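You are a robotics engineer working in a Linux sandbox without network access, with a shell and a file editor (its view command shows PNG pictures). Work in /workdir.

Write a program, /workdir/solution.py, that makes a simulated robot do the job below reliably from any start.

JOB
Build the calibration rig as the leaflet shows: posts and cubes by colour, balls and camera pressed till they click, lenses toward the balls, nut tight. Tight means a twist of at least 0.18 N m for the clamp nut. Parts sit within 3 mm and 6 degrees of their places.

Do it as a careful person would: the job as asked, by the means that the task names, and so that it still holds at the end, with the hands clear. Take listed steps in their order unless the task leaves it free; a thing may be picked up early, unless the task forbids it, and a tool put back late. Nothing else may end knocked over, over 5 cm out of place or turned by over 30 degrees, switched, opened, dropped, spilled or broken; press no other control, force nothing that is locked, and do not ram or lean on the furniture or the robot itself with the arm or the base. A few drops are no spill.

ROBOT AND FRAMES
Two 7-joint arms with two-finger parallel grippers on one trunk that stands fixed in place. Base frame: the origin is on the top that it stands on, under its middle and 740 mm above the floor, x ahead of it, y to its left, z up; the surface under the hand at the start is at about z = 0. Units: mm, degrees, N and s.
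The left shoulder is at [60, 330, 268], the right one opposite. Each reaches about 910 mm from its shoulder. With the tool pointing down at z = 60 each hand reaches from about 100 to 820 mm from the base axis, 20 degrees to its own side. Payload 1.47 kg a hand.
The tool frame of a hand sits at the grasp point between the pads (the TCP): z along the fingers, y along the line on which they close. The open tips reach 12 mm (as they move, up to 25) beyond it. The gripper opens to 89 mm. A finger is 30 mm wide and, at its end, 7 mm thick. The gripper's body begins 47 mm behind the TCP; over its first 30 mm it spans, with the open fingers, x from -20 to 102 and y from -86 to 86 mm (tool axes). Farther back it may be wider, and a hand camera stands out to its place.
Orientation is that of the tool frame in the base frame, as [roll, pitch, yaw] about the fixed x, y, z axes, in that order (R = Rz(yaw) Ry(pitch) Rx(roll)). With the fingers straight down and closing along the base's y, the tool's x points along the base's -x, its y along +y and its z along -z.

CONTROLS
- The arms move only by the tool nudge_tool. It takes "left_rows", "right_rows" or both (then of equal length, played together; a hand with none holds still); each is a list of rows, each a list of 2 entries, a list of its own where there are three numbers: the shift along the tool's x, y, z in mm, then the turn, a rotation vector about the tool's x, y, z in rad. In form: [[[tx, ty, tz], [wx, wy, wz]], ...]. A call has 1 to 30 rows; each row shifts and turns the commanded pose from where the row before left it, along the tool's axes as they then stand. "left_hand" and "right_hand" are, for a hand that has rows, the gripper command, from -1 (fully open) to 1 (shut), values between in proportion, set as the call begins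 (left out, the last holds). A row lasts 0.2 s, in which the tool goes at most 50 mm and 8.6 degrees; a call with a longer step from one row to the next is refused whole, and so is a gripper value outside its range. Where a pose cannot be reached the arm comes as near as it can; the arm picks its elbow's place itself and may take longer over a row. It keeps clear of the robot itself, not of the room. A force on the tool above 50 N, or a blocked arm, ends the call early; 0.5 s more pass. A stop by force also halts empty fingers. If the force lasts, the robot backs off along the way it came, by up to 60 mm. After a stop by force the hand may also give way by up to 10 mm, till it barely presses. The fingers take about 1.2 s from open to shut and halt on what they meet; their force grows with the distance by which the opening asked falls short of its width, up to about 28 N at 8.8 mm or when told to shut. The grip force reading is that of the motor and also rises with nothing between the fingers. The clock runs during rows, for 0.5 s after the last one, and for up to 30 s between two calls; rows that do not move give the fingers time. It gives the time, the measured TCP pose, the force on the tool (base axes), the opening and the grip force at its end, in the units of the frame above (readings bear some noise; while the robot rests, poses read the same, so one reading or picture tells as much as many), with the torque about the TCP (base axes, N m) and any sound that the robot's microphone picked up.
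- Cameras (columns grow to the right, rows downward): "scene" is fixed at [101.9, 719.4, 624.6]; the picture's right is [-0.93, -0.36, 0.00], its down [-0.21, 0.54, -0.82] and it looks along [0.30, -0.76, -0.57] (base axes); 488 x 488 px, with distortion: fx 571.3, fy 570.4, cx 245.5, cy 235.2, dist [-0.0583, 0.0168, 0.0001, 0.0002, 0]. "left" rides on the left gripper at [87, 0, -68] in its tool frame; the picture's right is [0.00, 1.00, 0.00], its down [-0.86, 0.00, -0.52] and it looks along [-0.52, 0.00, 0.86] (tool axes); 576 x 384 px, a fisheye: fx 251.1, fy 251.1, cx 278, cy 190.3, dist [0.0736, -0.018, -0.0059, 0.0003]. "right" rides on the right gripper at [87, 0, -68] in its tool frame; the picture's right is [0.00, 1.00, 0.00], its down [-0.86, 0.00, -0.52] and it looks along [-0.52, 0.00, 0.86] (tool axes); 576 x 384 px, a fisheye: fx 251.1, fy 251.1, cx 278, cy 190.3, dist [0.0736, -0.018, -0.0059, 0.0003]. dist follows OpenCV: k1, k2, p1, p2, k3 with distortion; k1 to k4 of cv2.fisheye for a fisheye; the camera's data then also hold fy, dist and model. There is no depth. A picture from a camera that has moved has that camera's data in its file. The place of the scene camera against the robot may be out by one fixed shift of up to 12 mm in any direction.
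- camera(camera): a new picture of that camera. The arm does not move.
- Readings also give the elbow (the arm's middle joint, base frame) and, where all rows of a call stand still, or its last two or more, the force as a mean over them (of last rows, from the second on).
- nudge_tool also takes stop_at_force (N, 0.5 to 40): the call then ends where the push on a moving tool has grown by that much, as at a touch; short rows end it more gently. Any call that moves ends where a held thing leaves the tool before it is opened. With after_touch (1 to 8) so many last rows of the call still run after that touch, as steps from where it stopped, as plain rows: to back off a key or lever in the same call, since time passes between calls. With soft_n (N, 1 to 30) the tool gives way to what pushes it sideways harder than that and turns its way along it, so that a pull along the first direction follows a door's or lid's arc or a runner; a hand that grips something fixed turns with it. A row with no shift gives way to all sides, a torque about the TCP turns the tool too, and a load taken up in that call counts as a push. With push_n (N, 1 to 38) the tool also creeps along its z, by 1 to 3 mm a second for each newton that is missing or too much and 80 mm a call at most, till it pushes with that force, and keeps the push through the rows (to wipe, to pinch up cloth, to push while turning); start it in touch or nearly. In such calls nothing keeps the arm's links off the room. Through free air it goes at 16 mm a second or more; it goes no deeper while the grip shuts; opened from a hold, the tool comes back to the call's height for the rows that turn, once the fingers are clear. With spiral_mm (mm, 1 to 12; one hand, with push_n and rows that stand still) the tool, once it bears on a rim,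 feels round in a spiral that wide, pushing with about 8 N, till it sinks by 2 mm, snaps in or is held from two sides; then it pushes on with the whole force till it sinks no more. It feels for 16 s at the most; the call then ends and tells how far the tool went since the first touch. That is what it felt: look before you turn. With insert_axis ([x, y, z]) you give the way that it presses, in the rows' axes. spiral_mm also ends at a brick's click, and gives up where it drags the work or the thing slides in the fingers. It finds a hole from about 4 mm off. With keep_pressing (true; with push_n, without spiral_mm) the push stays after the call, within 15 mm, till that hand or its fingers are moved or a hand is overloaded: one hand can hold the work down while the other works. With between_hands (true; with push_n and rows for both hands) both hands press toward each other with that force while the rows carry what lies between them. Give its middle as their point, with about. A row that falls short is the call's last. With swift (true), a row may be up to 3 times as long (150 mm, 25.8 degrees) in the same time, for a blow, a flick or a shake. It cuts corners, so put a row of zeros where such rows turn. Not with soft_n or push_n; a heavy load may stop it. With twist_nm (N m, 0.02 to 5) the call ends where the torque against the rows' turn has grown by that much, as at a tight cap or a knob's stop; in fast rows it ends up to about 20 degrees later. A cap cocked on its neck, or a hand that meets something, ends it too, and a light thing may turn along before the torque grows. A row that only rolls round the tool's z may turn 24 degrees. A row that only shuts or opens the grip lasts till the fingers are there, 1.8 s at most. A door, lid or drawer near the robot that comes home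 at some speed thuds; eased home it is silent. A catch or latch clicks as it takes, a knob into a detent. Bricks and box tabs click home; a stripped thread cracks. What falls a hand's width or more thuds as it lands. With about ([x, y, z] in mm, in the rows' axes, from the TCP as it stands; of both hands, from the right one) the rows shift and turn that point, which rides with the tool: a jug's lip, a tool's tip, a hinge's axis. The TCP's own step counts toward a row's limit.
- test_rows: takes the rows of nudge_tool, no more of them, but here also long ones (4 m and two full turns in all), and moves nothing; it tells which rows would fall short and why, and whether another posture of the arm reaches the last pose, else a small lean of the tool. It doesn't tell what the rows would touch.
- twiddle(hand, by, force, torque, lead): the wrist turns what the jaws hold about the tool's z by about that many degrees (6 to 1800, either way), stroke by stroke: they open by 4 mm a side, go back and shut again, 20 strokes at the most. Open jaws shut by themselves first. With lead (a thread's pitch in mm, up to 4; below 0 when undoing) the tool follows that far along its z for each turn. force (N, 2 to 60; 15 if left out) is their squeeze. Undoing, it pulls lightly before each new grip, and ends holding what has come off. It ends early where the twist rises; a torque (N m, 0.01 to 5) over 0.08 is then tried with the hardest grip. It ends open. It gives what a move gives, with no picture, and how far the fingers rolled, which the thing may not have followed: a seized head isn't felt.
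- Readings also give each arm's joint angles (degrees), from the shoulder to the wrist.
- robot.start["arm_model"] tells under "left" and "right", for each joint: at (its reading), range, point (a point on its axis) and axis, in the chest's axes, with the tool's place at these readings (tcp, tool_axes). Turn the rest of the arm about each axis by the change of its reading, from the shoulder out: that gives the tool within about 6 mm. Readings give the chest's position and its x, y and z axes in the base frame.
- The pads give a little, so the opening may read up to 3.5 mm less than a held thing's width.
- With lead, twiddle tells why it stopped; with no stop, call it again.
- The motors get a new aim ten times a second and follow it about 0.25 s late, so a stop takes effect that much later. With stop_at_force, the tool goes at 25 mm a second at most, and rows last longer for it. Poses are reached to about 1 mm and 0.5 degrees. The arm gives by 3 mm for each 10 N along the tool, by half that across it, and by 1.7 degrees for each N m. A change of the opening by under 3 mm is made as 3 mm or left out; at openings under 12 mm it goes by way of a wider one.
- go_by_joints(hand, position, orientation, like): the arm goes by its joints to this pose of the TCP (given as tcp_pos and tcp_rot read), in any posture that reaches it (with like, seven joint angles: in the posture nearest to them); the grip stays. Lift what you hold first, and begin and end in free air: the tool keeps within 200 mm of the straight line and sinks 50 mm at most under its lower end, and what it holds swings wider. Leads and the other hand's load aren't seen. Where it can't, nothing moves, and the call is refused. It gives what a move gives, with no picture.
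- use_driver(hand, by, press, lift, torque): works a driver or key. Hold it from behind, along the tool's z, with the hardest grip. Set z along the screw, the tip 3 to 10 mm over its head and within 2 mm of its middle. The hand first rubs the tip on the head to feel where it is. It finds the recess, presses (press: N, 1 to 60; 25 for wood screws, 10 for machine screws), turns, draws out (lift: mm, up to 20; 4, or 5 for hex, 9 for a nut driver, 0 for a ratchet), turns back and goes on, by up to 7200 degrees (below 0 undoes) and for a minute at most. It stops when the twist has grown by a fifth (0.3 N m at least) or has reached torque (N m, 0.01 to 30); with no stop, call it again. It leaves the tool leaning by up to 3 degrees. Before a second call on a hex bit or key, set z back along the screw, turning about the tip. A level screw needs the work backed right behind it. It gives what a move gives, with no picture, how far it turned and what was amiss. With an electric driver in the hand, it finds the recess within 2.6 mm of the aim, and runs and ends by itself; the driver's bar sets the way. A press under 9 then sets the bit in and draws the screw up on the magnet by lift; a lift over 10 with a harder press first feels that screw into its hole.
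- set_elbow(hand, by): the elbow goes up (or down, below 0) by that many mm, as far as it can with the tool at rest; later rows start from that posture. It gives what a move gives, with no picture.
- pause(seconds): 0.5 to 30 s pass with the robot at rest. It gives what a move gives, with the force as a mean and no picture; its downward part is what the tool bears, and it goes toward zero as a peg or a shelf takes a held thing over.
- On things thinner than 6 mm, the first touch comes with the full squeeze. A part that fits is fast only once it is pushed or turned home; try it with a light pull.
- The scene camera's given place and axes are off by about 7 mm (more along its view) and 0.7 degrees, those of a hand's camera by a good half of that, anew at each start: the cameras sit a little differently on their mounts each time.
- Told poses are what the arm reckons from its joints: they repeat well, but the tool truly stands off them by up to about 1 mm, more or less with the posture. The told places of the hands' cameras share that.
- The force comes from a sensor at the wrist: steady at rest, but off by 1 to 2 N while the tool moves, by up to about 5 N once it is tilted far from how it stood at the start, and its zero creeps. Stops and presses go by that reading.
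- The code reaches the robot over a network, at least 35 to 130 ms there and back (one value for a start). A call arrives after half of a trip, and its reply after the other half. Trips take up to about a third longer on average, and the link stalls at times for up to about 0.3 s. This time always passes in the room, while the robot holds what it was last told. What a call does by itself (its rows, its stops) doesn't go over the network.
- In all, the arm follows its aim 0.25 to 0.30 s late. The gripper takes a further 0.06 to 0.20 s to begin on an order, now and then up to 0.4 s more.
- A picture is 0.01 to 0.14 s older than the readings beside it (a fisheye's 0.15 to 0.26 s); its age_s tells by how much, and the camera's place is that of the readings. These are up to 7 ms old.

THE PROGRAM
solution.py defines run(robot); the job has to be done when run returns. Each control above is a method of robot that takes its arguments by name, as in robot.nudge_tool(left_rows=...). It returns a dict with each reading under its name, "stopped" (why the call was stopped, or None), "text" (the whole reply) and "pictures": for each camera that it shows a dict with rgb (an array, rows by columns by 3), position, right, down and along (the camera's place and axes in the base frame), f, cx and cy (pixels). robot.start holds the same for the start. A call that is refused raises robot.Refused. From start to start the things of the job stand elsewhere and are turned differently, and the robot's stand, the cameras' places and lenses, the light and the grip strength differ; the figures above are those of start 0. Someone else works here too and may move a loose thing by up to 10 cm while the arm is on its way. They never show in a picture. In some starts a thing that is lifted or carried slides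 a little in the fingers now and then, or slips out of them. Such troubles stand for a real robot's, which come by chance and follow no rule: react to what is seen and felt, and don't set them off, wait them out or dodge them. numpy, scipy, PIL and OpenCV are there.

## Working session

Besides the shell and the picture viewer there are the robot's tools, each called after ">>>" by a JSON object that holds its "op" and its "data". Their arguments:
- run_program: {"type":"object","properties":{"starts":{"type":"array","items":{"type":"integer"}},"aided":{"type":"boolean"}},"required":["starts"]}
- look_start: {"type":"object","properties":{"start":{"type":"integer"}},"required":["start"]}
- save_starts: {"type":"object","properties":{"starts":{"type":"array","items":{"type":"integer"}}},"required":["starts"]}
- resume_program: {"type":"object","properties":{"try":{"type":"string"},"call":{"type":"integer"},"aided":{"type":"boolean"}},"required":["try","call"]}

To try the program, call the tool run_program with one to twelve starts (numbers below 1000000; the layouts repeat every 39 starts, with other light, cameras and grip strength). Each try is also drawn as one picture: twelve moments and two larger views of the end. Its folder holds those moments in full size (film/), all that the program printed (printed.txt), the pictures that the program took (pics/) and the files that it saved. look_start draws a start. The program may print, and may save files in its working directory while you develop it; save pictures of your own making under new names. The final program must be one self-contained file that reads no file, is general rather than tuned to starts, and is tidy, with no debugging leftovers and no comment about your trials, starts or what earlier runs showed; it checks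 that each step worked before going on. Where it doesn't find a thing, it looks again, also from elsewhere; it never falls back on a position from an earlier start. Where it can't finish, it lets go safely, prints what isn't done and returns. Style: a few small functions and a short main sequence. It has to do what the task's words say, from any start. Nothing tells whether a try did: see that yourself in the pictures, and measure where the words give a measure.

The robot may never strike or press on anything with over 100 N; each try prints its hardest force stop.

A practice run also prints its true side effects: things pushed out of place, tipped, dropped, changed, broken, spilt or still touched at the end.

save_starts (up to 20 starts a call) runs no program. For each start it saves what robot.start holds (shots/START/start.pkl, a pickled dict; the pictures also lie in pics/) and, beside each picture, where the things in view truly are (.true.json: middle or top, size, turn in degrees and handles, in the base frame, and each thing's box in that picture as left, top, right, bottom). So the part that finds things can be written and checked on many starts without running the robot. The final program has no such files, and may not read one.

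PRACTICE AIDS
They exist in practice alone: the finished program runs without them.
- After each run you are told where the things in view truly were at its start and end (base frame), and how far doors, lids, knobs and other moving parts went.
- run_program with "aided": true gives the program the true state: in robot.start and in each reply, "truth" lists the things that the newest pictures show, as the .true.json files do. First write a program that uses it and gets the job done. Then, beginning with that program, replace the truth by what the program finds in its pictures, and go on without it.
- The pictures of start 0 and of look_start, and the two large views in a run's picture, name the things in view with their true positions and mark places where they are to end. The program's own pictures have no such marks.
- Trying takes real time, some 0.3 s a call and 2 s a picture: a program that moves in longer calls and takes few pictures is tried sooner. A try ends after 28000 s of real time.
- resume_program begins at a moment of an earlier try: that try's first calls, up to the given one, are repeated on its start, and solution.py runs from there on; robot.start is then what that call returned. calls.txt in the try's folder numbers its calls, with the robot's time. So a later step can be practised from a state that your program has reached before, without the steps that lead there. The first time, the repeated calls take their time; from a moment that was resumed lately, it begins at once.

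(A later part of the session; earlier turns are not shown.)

```bash
cd /workdir && cat src/d_robot.py src/f_job.py
```

```text
# ---------------------------------------------------------------- the arms

STILL = [[0, 0, 0], [0, 0, 0]]


class Setback(Exception):
    """A step didn't work out."""


class Lost(Exception):
    """A part has gone astray near this place."""

    def __init__(self, reason, place):
        super().__init__(reason)
        self.place = place


class Arms:
    """The robot's controls for whichever hand is at work; the other waits at its side."""

    def __init__(self, robot):
        self.robot, self.state, self.hand = robot, robot.start, "right"
        self.load, self.least_width, self.clicked = None, 0, False
        self.cameras = {hand: Camera(robot.start["pictures"][hand]) for hand in SHOULDER}

    def read(self, name):
        return self.state[f"{self.hand}_{name}"]

    def tool(self):
        return pose(*self.read("tcp_pos"), *self.read("tcp_rot")[::-1])

    def above(self, tool):
        return self.read("tcp_pos")[2] - tool[2, 3]

    def call(self, control, **arguments):
        try:
            self.state = getattr(self.robot, control)(**arguments)
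        except self.robot.Refused as refusal:
            raise Setback(f"refused: {refusal}")
        self.clicked |= any(word in self.state["text"].partition("heard")[2] for word in ("snap", "click"))
        if self.load is not None and (self.read("width") < self.least_width or "left the tool" in str(self.state["stopped"])):
            self.let_go(2 * self.least_width + PLAY)
            raise Lost("it slipped out of the fingers", self.tool()[:3, 3])
        return self.state["stopped"]

    def nudge(self, rows, **options):
        return self.call("nudge_tool", **{f"{self.hand}_rows": rows}, **options)

    def move(self, *tools, step=45, **options):
        """Goes straight through these poses; returns why it stopped early, if it did."""
        rows = []
        for start, end in zip((self.tool(), *tools), tools):
            change = np.linalg.inv(start) @ end
            turn = Rotation.from_matrix(change[:3, :3]).as_rotvec()
            count = int(max(norm(change[:3, 3]) / step, norm(turn) / 0.145)) + 1
            rows += [[Rotation.from_rotvec(-turn * k / count).apply(change[:3, 3] / count).tolist(), (turn / count).tolist()]
                     for k in range(count)]
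        for first in range(0, len(rows), 30):
            if self.nudge(rows[first:first + 30], **options):
                return self.state["stopped"]

    def settle(self, tool):
        """Goes to a pose close by and makes sure of being there."""
        for _ in range(3):
            if norm(self.tool()[:3, 3] - tool[:3, 3]) > 0.3 or angle(self.tool()[:3, :3], tool[:3, :3]).max() > 0.5:
                self.move(tool, step=15)
        if norm(self.tool()[:3, 3] - tool[:3, 3]) > 2:
            raise Setback("the hand fell short of its pose")

    def outline(self):
        """Points on the hand and on what it holds, in the tool's frame."""
        points = hand_points(min(round(self.read("width")), 89), 0)
        return points if self.load is None else np.vstack([points, self.load])

    def way_to(self, goal, heights):
        return route(self.hand, self.tool(), goal, heights, self.outline())

    def rise_to(self, height):
        self.move(pose(z=max(height - self.tool()[2, 3], 0)) @ self.tool())

    def raise_elbow(self):
        """Takes out, bit by bit, the twist that the upper arm gathers, which would let the elbow sink."""
        _, lean, twist, elbow, forearm, bend, _ = joints = self.read("joint angles")
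        if abs(twist) > 90:
            self.rise_to(300)
        tool, side = self.tool(), -np.sign(SHOULDER[self.hand][1])
        x, y, _ = arm_shape(self.hand, tool[None, :3, 3], tool[None, :3, 2])[0][0] - SHOULDER[self.hand]
        bearing, roll = side * np.degrees([np.arctan2(y, x), to_polar(self.hand, tool)[6]])
        upright = [bearing, lean * (abs(twist) < 60), 0, elbow, forearm * (abs(twist) < 60), bend, roll]
        place = dict(hand=self.hand, position=self.read("tcp_pos"), orientation=self.read("tcp_rot"))
        with suppress(Setback):
            for posture in np.linspace(joints, upright, int(abs(twist) / 25) + 1)[1:]:
                self.call("go_by_joints", **place, like=posture.tolist())

    def step_aside(self, heights):
        """Moves off from the nearer shoulder, where there is room, so that a halted hand can rise."""
        away = unit(min(((self.tool()[:3, 3] - shoulder) * (1, 1, 0) for shoulder in SHOULDER.values()), key=norm))
        steps = [pose(*carry(pose(yaw=yaw), [far * away])[0]) @ self.tool() for far in (20, 10) for yaw in (0, 40, -40, 75, -75)]
        free = [tool for tool in steps if heights.gap(carry(tool, self.outline()), SNUG).min() > 0]
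        self.move(*free[:1], stop_at_force=5)

    def travel(self, goal, heights):
        way = self.way_to(goal, heights)
        if way is None:
            raise Setback("the arm has no free way")
        for leg in [way[:1], *np.array_split([*way[1:], goal], len(way) // 8 + 1)]:
            stopped = self.move(*leg, step=45 if self.load is None else 25)
            if not stopped and norm((self.tool() - goal)[:2, 3]) > 12:
                self.raise_elbow()
            if stopped or norm((self.tool() - leg[-1])[:3, 3]) > 12:
                self.step_aside(heights)
                raise Setback(f"the arm didn't get there: {stopped or 'out of reach'}")

    def set_opening(self, opening):
        self.nudge([STILL], **{f"{self.hand}_hand": float(max(1 - opening / 44.5, -1))})

    def let_go(self, opening):
        self.load = None
        self.set_opening(opening)
        self.move(raised(self.tool(), 45), step=15)

    def view(self, shaded=False):
        self.call("pause", seconds=0.5)
        picture = self.robot.camera(camera=self.hand)["pictures"][self.hand]
        return View(picture, self.cameras[self.hand], self.read("width"), shaded)

    def reach_one(self, tools, heights):
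        """Travels to the first of these poses that the arm gets to, and returns it."""
        missed = []
        for tool in tools:
            fresh = all(angle(tool[:3, 0], other[:3, 0]) + norm((tool - other)[:3, 3]) / 3 > 40 for other in missed)
            if fresh and len(missed) < 3 and self.way_to(tool, heights) is not None:
                with suppress(Setback):
                    self.travel(tool, heights)
                    return tool
                missed.append(tool)
        raise Setback("the arm has no free way")

    def around(self, places, height, roll):
        """Upright poses at these bearings and distances from the shoulder; angles count toward the hand's own side."""
        side = np.radians(np.sign(SHOULDER[self.hand][1]))
        return from_polar(self.hand, np.array([(side * bearing, far, height, 0, 0, -1, side * roll) for bearing, far in places]))


# ---------------------------------------------------------------- building

# Offsets at which a part feels for its seat, across and along the line on which the fingers close.
PROBES = sorted(((1.8 * i + 0.9 * (j % 2), 1.5 * j) for i in range(-4, 5) for j in range(-2, 3)),
                key=lambda offset: np.hypot(offset[0] / 2, offset[1]))[:25]


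def choose_plan(arms, bench, kind, seat):
    return plan_move(kind, bench.loose[kind][0], bench.base @ seat, bench.without_next(kind), [arms.hand, OTHER[arms.hand]])


def pick(arms, bench, kind, plan, views):
    """Takes the part after a last look from just above it."""
    shape, grasp = kind.shape, plan.source @ plan.grip
    opening = plan.width + (PLAY if headroom(grasp, plan.width, PLAY, bench.without_next(kind), SNUG) >= 0 else LEAST_PLAY)
    change_to(arms, bench, plan.hand)
    arms.set_opening(opening)
    arms.travel(raised(grasp, 45), bench.heights())
    view = arms.view(shaded=True)
    source = fit(shape, plan.source, [view] + [other for other in views if other.camera is view.camera], (1, 1, 0.5, 0, 0, 2))
    if match(shape, source, [view], 1.5) < 0.05 and view.shows(carry(source, shape.points)).mean() > 0.7 and not bench.failed:
        raise Setback("it has moved")
    grasp = source @ plan.grip
    arms.move(raised(grasp, 36))
    arms.move(grasp, stop_at_force=7)
    if arms.above(grasp) > 3:
        arms.let_go(opening)
        raise Setback("something is in the fingers' way")
    arms.settle(grasp)
    arms.set_opening(0)
    if plan.seated and arms.read("width") > 8 and not -3.5 < arms.read("width") - plan.width < 2:
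        arms.let_go(opening)
        raise Setback("the fingers didn't close on it squarely")
    del bench.loose[kind][0]
    if arms.read("width") <= 8:
        arms.let_go(opening)
        raise Lost("the fingers closed on nothing", source[:3, 3])
    arms.load, arms.least_width = carry(np.linalg.inv(plan.grip), shape.points[::8]), 0.55 * arms.read("width")
    arms.move(raised(arms.tool(), 30), step=8)


def shove(arms, bench, kind):
    """Pushes the next loose part out of a tight spot with the shut fingers, if there is room for a stroke."""
    cost, hand, stroke = plan_shove(kind, bench.loose[kind][0], bench.without_next(kind), [arms.hand, OTHER[arms.hand]])
    if np.isfinite(cost):
        change_to(arms, bench, hand)
        arms.set_opening(0)
        bench.failed += list(stroke[:2])
        arms.travel(stroke[0], bench.heights())
        arms.move(*stroke[1:], stop_at_force=5)
        arms.move(arms.tool() @ pose(z=-25), step=15)
        del bench.loose[kind][0]
        raise Lost("it was pushed out of a tight spot", arms.tool()[:3, 3])


def check_grip(arms, kind, plan, view):
    """Corrects the plan's grip by where the part shows between the fingers; it may have slid or swung."""
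    shape, tool = kind.shape, arms.tool()
    jaw, leeway = tool[:3, 1], np.repeat([0.4, 15 / shape.radius], 3)
    held = fit(shape, tool @ np.linalg.inv(plan.grip), [view], leeway)
    pivot = min(carry(held, kind.holds), key=lambda hold: norm(hold - carry(tool, [12 * UP])[0]))
    sideways = unit(np.cross(jaw, view.eye() - pivot))
    shifts, swings = np.array(list(product(np.arange(-8, 8.1, 0.5), [0] if kind is BALL else range(-20, 21)))).T
    slid = pose(*pivot) @ motion(np.hstack([np.outer(shifts, sideways), np.outer(swings, jaw)])) @ pose(*-pivot) @ held
    merit = sum(score(shape, slid, [view], slack) for slack in (0.5, 1)) - 0.02 * abs(shifts) - 0.05 * abs(swings) ** 0.5
    held = fit(shape, slid[merit.argmax()], [view], leeway)
    plan.grip = np.linalg.inv(held) @ tool
    view.cover(shape.solids, held)


def aim(bench, kind, seat, view):
    """The seat's pose, corrected by the sight of the built part that bears it."""
    bearers = [(other, bench.base @ other.seats[index]) for other, index in bench.built
               if (other is BRACKET if kind is CAMERA else norm((other.seats[index] - seat)[:2, 3]) < 1 and kind is not NUT)]
    for other, frame in bearers[:1]:
        seen = fit(other.shape, frame, [view], (0.15, 0.15, 0.05, 0.1, 0.1, 0.4))
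        return seen @ np.linalg.inv(frame) @ bench.base @ seat
    return bench.base @ seat


def probe(arms, kind, goal):
    """Touches down at the goal and round it, for seats that sway; returns the goal at which the part sinks in, or None."""
    jaw, before, sunk = goal[:3, 1] * (1, 1, 0), goal, max(kind.depth - 2.4, 2.3)
    clear, close = pose(z=kind.depth + 6), pose(z=kind.depth + 3)
    for sideways, along in np.multiply(PROBES, 0.6 if kind is NUT else 1):
        spot = pose(*(sideways * np.cross(jaw, UP) + along * jaw)) @ goal
        arms.move(clear @ before, clear @ spot, close @ spot, step=6)
        arms.move(pose(z=sunk - 2.6) @ spot, step=0.7, stop_at_force=2 if kind is BALL else 4)
        if arms.clicked or arms.above(goal) < sunk:
            return spot
        before = spot


def sink_in(arms, kind, goal):
    """Lowers the part, feeling round if it meets a rim; True if it sinks to the goal."""
    arms.move(pose(z=-3) @ goal, step=2.5, stop_at_force=4)
    for highest in (np.inf, kind.depth - 2):
        if 3.5 < arms.above(goal) < highest:
            arms.nudge([STILL] * 2, push_n=10, spiral_mm=5, insert_axis=(-arms.tool()[2, :3]).tolist())
    return arms.above(goal) <= 3.5


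def press(arms, goal):
    """Pushes toward the goal and beyond in small steps, up to a click or a firm force."""
    for _ in range(25):
        if arms.clicked or arms.read("contact_force")[2] > 40 or arms.above(goal) < -3.5:
            break
        arms.move(pose(z=arms.above(goal) - 2.4) @ goal, step=1.3)


def press_on_top(arms, kind, frame):
    """Presses a part that has been let go with the tips of the shut fingers."""
    arms.set_opening(0)
    tips = carry(arms.tool(), fingers(0)[0].corners * (1, 0, 1))
    tip = tips[tips[:, 2] < tips[:, 2].min() + 1].mean(0)
    goal = pose(*frame[:3, 3] + kind.shape.corners[:, 2].max() * UP - tip) @ arms.tool()
    arms.move(pose(z=12) @ goal)
    arms.move(pose(z=-2) @ goal, step=1.5, stop_at_force=3)
    press(arms, goal)
    arms.move(pose(z=35) @ goal, step=15)
    if not arms.clicked:
        raise Lost("it didn't click", frame[:3, 3])


def screw_home(arms):
    """Turns the nut down till it is tight; where it binds within its first turns, turns it back and tries anew."""
    arms.load, turned = None, 0
    for _ in range(8):
        stopped = arms.call("twiddle", hand=arms.hand, by=1800, lead=1, torque=0.25)
        turned += arms.state.get("fingers rolled", 0)
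        if stopped and "torque" in stopped and turned > 4 * 360:
            return
        if stopped:
            arms.call("twiddle", hand=arms.hand, by=-180)
    raise Setback("the nut didn't come tight")


def insert(arms, kind, goal):
    """Puts the part into its seat by feel, and presses or screws it home; True if it went in."""
    arms.clicked = False
    arms.settle(pose(z=kind.depth + 6) @ goal)
    if not kind.finish:
        return sink_in(arms, kind, goal)
    spot = probe(arms, kind, goal)
    if spot is not None and kind.finish == "click":
        press(arms, spot)
    elif spot is not None:
        screw_home(arms)
    return spot is not None


def deliver(arms, bench, kind, plan, seat):
    """Carries the held part to its seat and puts it in; False if it is to be laid down and gripped anew."""
    lift = pose(z=kind.depth + 14)
    for look in range(3):
        heights = bench.heights()
        hover = arms.reach_one(lift @ placings(kind, plan, (bench.base @ seat)[None], heights), heights)
        turned = np.linalg.inv(lift @ bench.base) @ hover @ np.linalg.inv(plan.grip)
        view = arms.view(shaded=True)
        check_grip(arms, kind, plan, view)
        if kind is NUT and not coaxial(plan.grip):
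            break
        if look == 0:
            locate_base(arms, bench, [view])
        goal = aim(bench, kind, turned, view) @ plan.grip
        if norm((arms.tool() - lift @ goal)[:3, 3]) < 6 and angle(arms.tool()[:3, 2], goal[:3, 2]) < 4:
            if insert(arms, kind, goal) and (arms.clicked or kind.finish != "click" or bench.misses):
                return True
            bench.misses += 1
            arms.move(lift @ arms.tool(), step=6)
            break
    return False


def lay_down(arms, bench, kind, plan):
    """Sets the held part down as planned or on a bare place, or else where it was."""
    heights, part = bench.heights(), np.linalg.inv(plan.grip)
    choices = [plan.target[None]] * (not plan.seated) + rest_frames(kind, arms.tool() @ part, heights) + [plan.source[None]]
    with suppress(Setback):
        arms.reach_one(pose(z=30) @ np.concatenate([placings(kind, plan, frames, heights) for frames in choices]), heights)
    arms.move(pose(z=-2 - lowest(kind.shape, arms.tool() @ part)) @ arms.tool(), step=2.5, stop_at_force=3)
    bench.loose[kind].insert(0, levelled(kind, arms.tool() @ part))
    bench.upset.add(kind)
    arms.let_go(plan.width + PLAY)


def is_seated(kind, frame, views):
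    seen = fit(kind.shape, frame, views, (0.5, 0.5, 0.5, 1, 1, 1), reach=4)
    return match(kind.shape, seen, views) > LIKELY and norm(kind.shape.centre(seen) - kind.shape.centre(frame)) < 4


def confirm(arms, bench, kind, seat):
    """Makes sure that the part shows in its seat, from where the hand is or else from two sides."""
    if not is_seated(kind, bench.base @ seat, [arms.view(shaded=True)]):
        centre = kind.shape.centre(bench.base @ seat)
        views = look_at(arms, bench, centre, 160, 2)
        locate_base(arms, bench, views)
        if not is_seated(kind, bench.base @ seat, views):
            raise Lost("it didn't stay in its seat", centre)


def put_in(arms, bench, kind, plan, seat):
    """Seats the held part and returns True, or lays it down."""
    try:
        if plan.seated and deliver(arms, bench, kind, plan, seat):
            arms.let_go(plan.width + PLAY)
            if kind.finish == "click" and not arms.clicked:
                press_on_top(arms, kind, bench.base @ seat)
            elif kind.finish != "click":
                confirm(arms, bench, kind, seat)
            return True
    finally:
        if arms.load is not None:
            lay_down(arms, bench, kind, plan)


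def move_part(arms, bench, kind, seat):
    """Fetches a part and seats it, or lays it down for a better grip; True once it is seated."""
    plan = choose_plan(arms, bench, kind, seat)
    change_to(arms, bench, plan.hand if np.isfinite(plan.cost) else nearer_hand(plan.source[:3, 3]))
    views = inspect(arms, bench, kind)
    plan = choose_plan(arms, bench, kind, seat)
    if not np.isfinite(plan.cost) or sum(norm((tool - plan.source @ plan.grip)[:3, 3]) < 35 for tool in bench.failed) > 2:
        shove(arms, bench, kind)
    if not np.isfinite(plan.cost):
        bench.loose[kind].append(bench.loose[kind].pop(0))
        raise Setback("no grip reaches it")
    with bench.trying(plan.source @ plan.grip):
        pick(arms, bench, kind, plan, views)
    with bench.trying(plan.target @ plan.grip):
        return put_in(arms, bench, kind, plan, seat)


def install(arms, bench, kind, index, attempts):
    """Tries to fill one seat, anew after each setback. A part that gave trouble in an earlier round is looked for afresh."""
    lost_at = bench.loose[kind].pop(0)[:3, 3] if attempts[0] and bench.loose[kind] else None
    for attempt in attempts:
        place, lost_at = lost_at, None
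        try:
            if place is not None or not bench.loose[kind]:
                look_for(arms, bench, kind, place, attempt)
            if bench.loose[kind] and move_part(arms, bench, kind, kind.seats[index]):
                return bench.mark_built(kind, index)
        except Lost as lost:
            print(f"{kind.name}: {lost}")
            lost_at = lost.place
        except Setback as setback:
            print(f"{kind.name}: {setback}")
    bench.loose[kind] = bench.loose[kind][1:] + bench.loose[kind][:1]


def build_step(arms, bench, kinds):
    """Fills all seats of one step of the leaflet; those that give trouble are taken up again after the others."""
    for attempts in (range(5), range(5, 10), range(10, 15)):
        for kind in kinds:
            for index in bench.missing(kind):
                install(arms, bench, kind, index, attempts)
    if any(bench.missing(kind) for kind in kinds):
        raise Setback("a part didn't go in")


def run(robot):
    arms, bench = Arms(robot), Bench()
    try:
        first_survey(arms, bench)
        for kinds in STEPS:
            build_step(arms, bench, kinds)
        print("Done: the rig is built.")
    except Setback as setback:
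        print(f"Not done ({setback}):", ", ".join(kind.name for kind in ORDER if bench.missing(kind)))
    arms.rise_to(260)
```

```bash
cd /workdir && cat src/e_bench.py
```

```text
# ---------------------------------------------------------------- knowing the bench

LIKELY, SURE, CERTAIN = 0.12, 0.25, 0.33
STANDING = np.array([1, 1, 0.5, 0, 0, 1])
LEANING = np.array([1, 1, 1, 0.8, 0.8, 1])
FINE = (1, 1, 1, 3, 3, 3)
DRAWINGS = [box(210, (10, 300), (-1, 0)).at(SHEET)]


class Bench:
    """Where things are: the frames of the loose parts by kind, and the seats that are filled."""

    def __init__(self):
        self.base = self.leaflet = self.wall = None
        self.fixtures = [box((100, 800), 800, (0, 130))]
        self.loose = {kind: [] for kind in ORDER}
        self.built, self.upset, self.parked = [], set(), dict(SHOULDER)
        self.failed, self.misses = [], 0

    def mark_built(self, kind, index):
        self.built.append((kind, index))
        self.failed, self.misses = [], 0

    @contextmanager
    def trying(self, tool):
        """Notes the tool pose as one to avoid if there is a setback."""
        try:
            yield
        except Setback:
            self.failed.append(tool)
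            raise

    def missing(self, kind):
        return [index for index in range(len(kind.seats)) if (kind, index) not in self.built]

    def frames(self, kind):
        return self.loose[kind] + [self.base @ kind.seats[index] for other, index in self.built if other is kind]

    def solids(self):
        parts = [(kind.shape.solids, frame) for kind in ORDER for frame in self.frames(kind)]
        parts += [(BASE.solids, self.base), (EASEL, self.leaflet), ([WALL], self.wall)]
        return self.fixtures + [solid.at(frame) for solids, frame in parts for solid in solids]

    def heights(self):
        return Heights(self.solids(), self.parked, self.failed)

    def without_next(self, kind):
        """The heights round the next loose part of this kind."""
        frame = self.loose[kind].pop(0)
        heights = self.heights()
        self.loose[kind].insert(0, frame)
        return heights

    def spots(self, centre, radius):
        """Places within reach where a further part could lie, on the bench or on something else."""
        spots = spots_near(centre, radius, 5)
        spots = spots[(spots[:, 0] > -80) & (norm(abs(spots) - SHOULDER["left"]) < 750)]
        floor = -self.heights().gap(spots, BARE)
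        ledge = (floor > 0) & (floor < 140) & (carry(np.linalg.inv(self.leaflet), spots)[:, 0] * (floor > 20) <= 0)
        return np.vstack([spots[floor < 20], (spots + floor[:, None] * UP)[ledge]])


def spots_near(centre, radius, step):
    offsets = np.array(list(product(*[np.arange(-radius, radius + 1, step)] * 2, [0])))
    return offsets[norm(offsets) <= radius] + np.multiply(centre, (1.0, 1, 0))


def stood_at(spots, stances, most=np.inf):
    """Each stance at each spot, or a random choice of so many."""
    count = len(spots) * len(stances)
    spot, stance = np.divmod(np.random.default_rng(0).choice(count, min(count, most), replace=False), len(stances))
    frames = stances[stance]
    frames[:, :3, 3] += spots[spot]
    return frames


def match(shape, frame, views, slack=1.0):
    return score(shape, frame[None], views, slack)[0]


def find_large(shape, views, centre, radius, step=20, freedom=ON_TABLE):
    """The pose of the base, the leaflet or the tray, or None."""
    frames = stood_at(spots_near(centre, radius, step), np.array([pose(yaw=yaw) for yaw in range(0, 360, 8)]))
    if shape is LEAFLET:
        facing = angle(frames[:, :3] @ SHEET[:, 2], views[0].eye() - frames[:, :3, 3]) < 75
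        frames = frames[facing & (angle(frames[:, :3, 0], frames[:, :3, 3]) < 60)]
    frame = search(shape, frames, views, step / 2, freedom, count=32)[0]
    return fit(shape, frame, views, 2 * freedom) if match(shape, frame, views, 2) > 0.2 else None


def find_wall(nearest, views):
    """The pose of the wall, at or behind the nearest that it can have, by the shadow along its foot."""
    walls = nearest @ [pose(yaw=yaw) @ pose(3.7 * abs(yaw) + gap) for yaw in range(-20, 21) for gap in range(-35, 135, 5)]
    foot, shadow, count = np.linspace((0, -600, 0), (0, 600, 0), 60), 0, 40
    for view in views:
        light = np.log(view.rgb().mean(2) + 0.1)
        before, at, above = [view.cells(view.project(carry(walls, foot + shift))) for shift in ((-30, 0, 0), 0, 20 * UP)]
        shown = view.open[before] * view.open[above]
        shadow += dot(ramp(np.minimum(light[before], light[above]) - light[at], 0, 0.1), shown)
        count += shown.sum(1)
    return walls[np.argmax(shadow / count)] if max(shadow / count) > 0.35 else nearest


def promising(shape, spots, views):
    """The spots at which most views show some edge and the shape's main colour."""
    votes, shown = np.zeros((2, len(spots)))
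    for view in views:
        colour = spread(view.features[BINS + COLOURS.index(shape.solids[0].colour)], 8)
        cue = (colour > 43) & (cv2.blur(view.features[:BINS].max(0), (25, 25)) > 2)
        cells = view.cells(view.project(spots + 15 * UP))
        weight = view.open[cells] / norm(spots - view.eye()) ** 4
        votes += weight * cue[cells]
        shown += weight
    return spots[votes > 0.55 * shown]


def best_frame(kind, rests, spots, views, freedom, effort):
    """The frame near these spots, all close together, that matches the part best."""
    best = search(kind.shape, stood_at(spots, kind.stances(rests), effort), views, 3, freedom)[0]
    if kind.fallen(rests):
        best = search(kind.shape, kind.twins(best, np.linspace(-0.3, 0.3, 13) * kind.shape.radius), views, 2, freedom, 8)[0]
    return best


def find_parts(kind, rests, spots, views, count, freedom, centre):
    """The frames near these spots that match the part, the best and nearest to the centre first."""
    shape, spots, found = kind.shape, promising(kind.shape, spots, views), []
    frames = stood_at(spots, kind.stances(rests), 120000)
    peaks = shape.centre(frames[np.argsort(-score(shape, frames, views, 3))])
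    while len(found) < count and len(peaks):
        found.append(best_frame(kind, rests, spots[norm((spots - peaks[0])[:, :2]) < 14], views, freedom, 4000))
        peaks = peaks[(norm(peaks - peaks[0]) > 18) & (norm(peaks - shape.centre(found[-1])) > 18)]
    found = [frame for frame in found if match(shape, frame, views, 2) > LIKELY]
    found.sort(key=lambda frame: (norm(frame[:3, 3] - centre) / 1500) ** 2 - match(shape, frame, views))
    return [frame for k, frame in enumerate(found) if all(norm(shape.centre(frame - other)) > 20 for other in found[:k])]


def floors_near(centre, radius, heights):
    """The levels on which a part of this size may rest; off the base's plate also the bench and the holders' holes."""
    tops = -heights.gap(spots_near(centre, radius, 4), BARE).round()
    bare = [PLATE_TOP] if tops.min() == PLATE_TOP else [0, 3]
    return np.union1d(bare, tops[(tops > centre[2] - radius - 5) & (tops < centre[2] + 5)])


def measure(kind, centre, views, heights=None):
    """The pose of the part that lies at about this place, or None; with the heights round it, it may have fallen there.

    The less likely ways to lie, and those that rest on nothing, have to match better.
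    """
    shape, radius, floors = kind.shape, 8, np.array([0, 3])
    ways = [([rest], STANDING, 0) for rest in kind.rests] + [(kind.rests, LEANING, 0.04)]
    if heights:
        radius, floors = 10 + shape.radius / 3, floors_near(centre, shape.radius, heights)
        ways += [(kind.rests + kind.falls, STANDING, 0.02), (kind.leans, LEANING, 0.06)]
    spots = np.vstack([spots_near(centre, radius, 4) + z * UP for z in floors])
    best, merit = None, -np.inf
    for rests, freedom, doubt in ways:
        frame = fit(shape, best_frame(kind, rests, spots, views, freedom, 30000), views, FINE)
        frame = right_way_round(kind, frame, views) if kind.fallen(rests) else frame
        agreement, afloat = match(shape, frame, views), 0.1 * ramp(abs(floors - lowest(shape, frame)).min(), 1, 5)
        if agreement > max(merit + doubt + afloat, SURE):
            best, merit = levelled(kind, frame), agreement - doubt - afloat
    return best


def right_way_round(kind, frame, views):
    """Of the flips that look alike, the one whose mark shows best; in doubt the most upright."""
    flips = kind.twins(frame, [0])
    marks = [sum(mark_score(kind.shape, flip, view) for view in views) for flip in flips]
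    merit = marks + 100 * score(kind.shape, flips, views, 1) + 20 * flips[:, 2, 2] ** 3
    return fit(kind.shape, flips[merit.argmax()], views, FINE)


def levelled(kind, frame):
    """The frame without the slight tilts that measuring leaves, and not sunk into the bench; a round part gets a level y axis."""
    if kind.symmetry == ROUND:
        frame = frame @ pose(yaw=np.degrees(np.arctan2(frame[2, 1], frame[2, 0])))
    steep = 2 if kind is BALL else np.argmax(abs(frame[2, :3]))
    axis = frame[:3, steep] * np.sign(frame[2, steep])
    if angle(axis, UP) < (40 if kind is BALL else 180 / kind.shape.radius):
        frame = kind.shape.moved(frame, np.r_[0, 0, 0, unit(np.cross(axis, UP)) * angle(axis, UP)])
    return pose(z=max(-lowest(kind.shape, frame), 0)) @ frame


def change_to(arms, bench, hand):
    """Sets this hand to work; the other goes as far out to its side as it can."""
    if hand != arms.hand:
        places = product((80, 100, 120, 60, 40, 20, 0, -20, -40), (430, 340, 260))
        tools = arms.around(sorted(places, key=lambda place: -place[1] * np.sin(np.radians(place[0] + 5))), 290, 0)
        bench.parked[arms.hand] = arms.reach_one(tools, bench.heights())[:3, 3]
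        arms.hand = hand


def picture(arms, bench):
    """A view in which the leaflet's drawings and what the hand holds are left out."""
    view = arms.view()
    view.cover(DRAWINGS, bench.leaflet)
    if arms.load is not None:
        view.cover([Solid(arms.load)], arms.tool())
    return view


def look_at(arms, bench, target, distance, count=1, views=()):
    """These views and so many more of the target."""
    heights, views = bench.heights(), list(views)
    for _ in range(count):
        arms.reach_one(viewpoints(target, distance, heights, arms.hand, arms.outline(), views), heights)
        views.append(picture(arms, bench))
    return views


def get_bearings(arms, bench):
    """Finds the leaflet and the base in the first pictures, turning the wrists for more if need be.

    Returns the view that showed the leaflet.
    """
    views = {hand: View(arms.robot.start["pictures"][hand], arms.cameras[hand], 89) for hand in SHOULDER}
    for hand in [*SHOULDER] * 5:
        if hand not in views:
            arms.hand = hand
            place = to_polar(hand, arms.tool())
            turns = np.linspace(0, 1.2 if place[6] < 1.6 else -4.4, 5)
            arms.move(*from_polar(hand, place + turns[:, None] * np.eye(7)[6]))
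        view = views.pop(hand, None) or arms.view()
        if bench.leaflet is None:
            bench.leaflet, sight = find_large(LEAFLET, [view], (550, 0, 0), 400, freedom=STANDING), view
        if bench.base is None:
            bench.base = find_large(BASE, [view], (350, 0, 0), 350, freedom=STANDING)
        if bench.base is not None and bench.leaflet is not None:
            return sight
    raise Setback("the base or the leaflet is nowhere to be seen")


def calibrate(bench, views):
    """Finds how a hand's camera really sits, from its views of the base."""
    clear = [view for view in views[3:] if view.shows(carry(bench.base, BASE.corners)).mean() > 0.8]
    for slack, used in ((10, views[:3]), (2, views[:3] + clear)):
        frames = [search(BASE, bench.base[None], [view], slack, np.array([1, 1, 1, 0.05, 0.05, 0.2]))[0] for view in used]
        frames = [fit(BASE, frame, [view], (5, 5, 5, 1, 1, 1), reach=4) for frame, view in zip(frames, used)]
        views[0].camera.mount, bench.base = fit_mount(BASE, frames, used)


def scan(arms, bench, attempt=0):
    """Views all round the hand's shoulder; they differ from attempt to attempt."""
    heights, views = bench.heights(), []
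    bearings = sorted(range(-80, 90, 38), reverse=bool(abs(arms.tool()[1, 3]) > 400))
    for tool in arms.around(product(bearings, [(300, 430, 360)[attempt % 3]]), 270, -90 * (-1) ** attempt):
        with suppress(Setback):
            arms.travel(tool, heights)
            views.append(picture(arms, bench))
    return views


def find_holders(bench, views):
    """The solids of the mast's stand, of the rack under the posts and of the tray beside it."""
    holders = [(STAND, frame) for frame in bench.loose[MAST]]
    posts = np.array([frame[:3, 3] for kind in POSTS for frame in bench.loose[kind]])
    if len(posts):
        posts = posts[norm(posts - np.median(posts, 0)) <= max(120, norm(posts - np.median(posts, 0)).min())]
        (x, y), sides, yaw = cv2.minAreaRect(posts[:, :2].astype(np.float32))
        holders += [(RACK, pose(x, y, yaw=yaw + 90 * (sides[0] < sides[1]))),
                    (TRAY.solids[:1] + RACK[1:], find_large(TRAY, views, (x, y, 0), 170, 10))]
    return [solid.at(frame) for solids, frame in holders if frame is not None for solid in solids]


def take_stock(bench, views):
    """Finds the parts as they stand at first, and their holders."""
    bench.fixtures = [box(135, 80, (0, 30)).at(bench.base)]
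    centre = bench.base[:3, 3]
    for kind in ORDER:
        found = find_parts(MAST_IN_STAND if kind is MAST else kind, kind.rests, bench.spots(centre, 750), views,
                           2 * len(kind.seats) + 10, STANDING, centre)
        bench.loose[kind] = found[:len(kind.seats)]
    bench.fixtures = find_holders(bench, views)


def first_survey(arms, bench):
    """Calibrates both hand cameras and looks over the whole bench."""
    first_view, views = get_bearings(arms, bench), []
    bench.wall = bench.leaflet @ BEHIND_EASEL
    for _ in SHOULDER:
        change_to(arms, bench, OTHER[arms.hand])
        own = []
        for x in (-60, 70, 0):
            own = look_at(arms, bench, carry(bench.base, [(x, 0, PLATE_TOP)])[0], 250, views=own)
        own += scan(arms, bench)
        calibrate(bench, own)
        views += own
    bench.leaflet = search(LEAFLET, pose(z=-bench.leaflet[2, 3])[None] @ bench.leaflet, [first_view], 12)[0]
    bench.wall = find_wall(bench.leaflet @ BEHIND_EASEL, views)
    take_stock(bench, views)


def nearer_hand(place):
    """The hand that looks at this place more easily."""
    return min(SHOULDER, key=lambda hand: norm(place - SHOULDER[hand]))


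def leads(arms, bench, kind, place, attempt):
    """Where a further part of this kind may lie: round this place, or without one anywhere on the bench."""
    if place is None:
        views = scan(arms, bench, attempt)
        change_to(arms, bench, OTHER[arms.hand])
        views += scan(arms, bench, attempt)
        place, radius = bench.base[:3, 3], 750
    else:
        change_to(arms, bench, nearer_hand(place))
        views, radius = look_at(arms, bench, place * (1, 1, 0), 260, 3), 230
    for view, frame in product(views, bench.frames(kind)):
        view.cover(kind.shape.solids, frame)
    rests = 5 * (kind.rests + kind.falls) + kind.leans
    return find_parts(kind, rests, bench.spots(place, radius), views, 10 + radius // 30, LEANING, place)[:3]


def look_for(arms, bench, kind, place, attempt):
    """Looks for a part that has gone astray, first near the place, and checks each lead from close by."""
    known = bench.loose[kind]
    bench.upset.add(kind)
    for area in [place] * (place is not None) + [None]:
        for lead in leads(arms, bench, kind, area, attempt):
            bench.loose[kind] = [lead] + known
            with suppress(Lost, Setback):
                change_to(arms, bench, nearer_hand(lead[:3, 3]))
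                views = inspect(arms, bench, kind)
                if match(kind.shape, bench.loose[kind][0], views) > (CERTAIN if attempt < 5 else SURE):
                    return
            bench.loose[kind] = known


def inspect(arms, bench, kind):
    """Measures the next loose part from two sides, or from four if it may have fallen over."""
    centre, upset = kind.shape.centre(bench.loose[kind][0]), kind in bench.upset
    views = look_at(arms, bench, centre, 160, 4 if upset else 2)
    frame = measure(kind, centre, views, upset and bench.without_next(kind))
    if frame is None or any(norm(kind.shape.centre(frame - other)) < 10 for other in bench.frames(kind)[1:]):
        del bench.loose[kind][0]
        raise Lost("it isn't where it was seen", centre)
    bench.loose[kind][0] = frame
    return views


def locate_base(arms, bench, views):
    """Updates the base's pose, looking again from elsewhere if these views don't show it where it was."""
    frame = bench.base
    for distance in (260, 350, 450, None):
        if frame is not None:
            frame = fit(BASE, frame, views, 0.4 * ON_TABLE)
            if match(BASE, frame, views) > SURE:
                bench.base = frame
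                return
        if distance:
            views = look_at(arms, bench, BASE.centre(bench.base), distance, views=views)[-1:]
            still = match(BASE, bench.base, views, 2) > CERTAIN
            frame = bench.base if still else find_large(BASE, views, bench.base[:3, 3], distance / 2)
```

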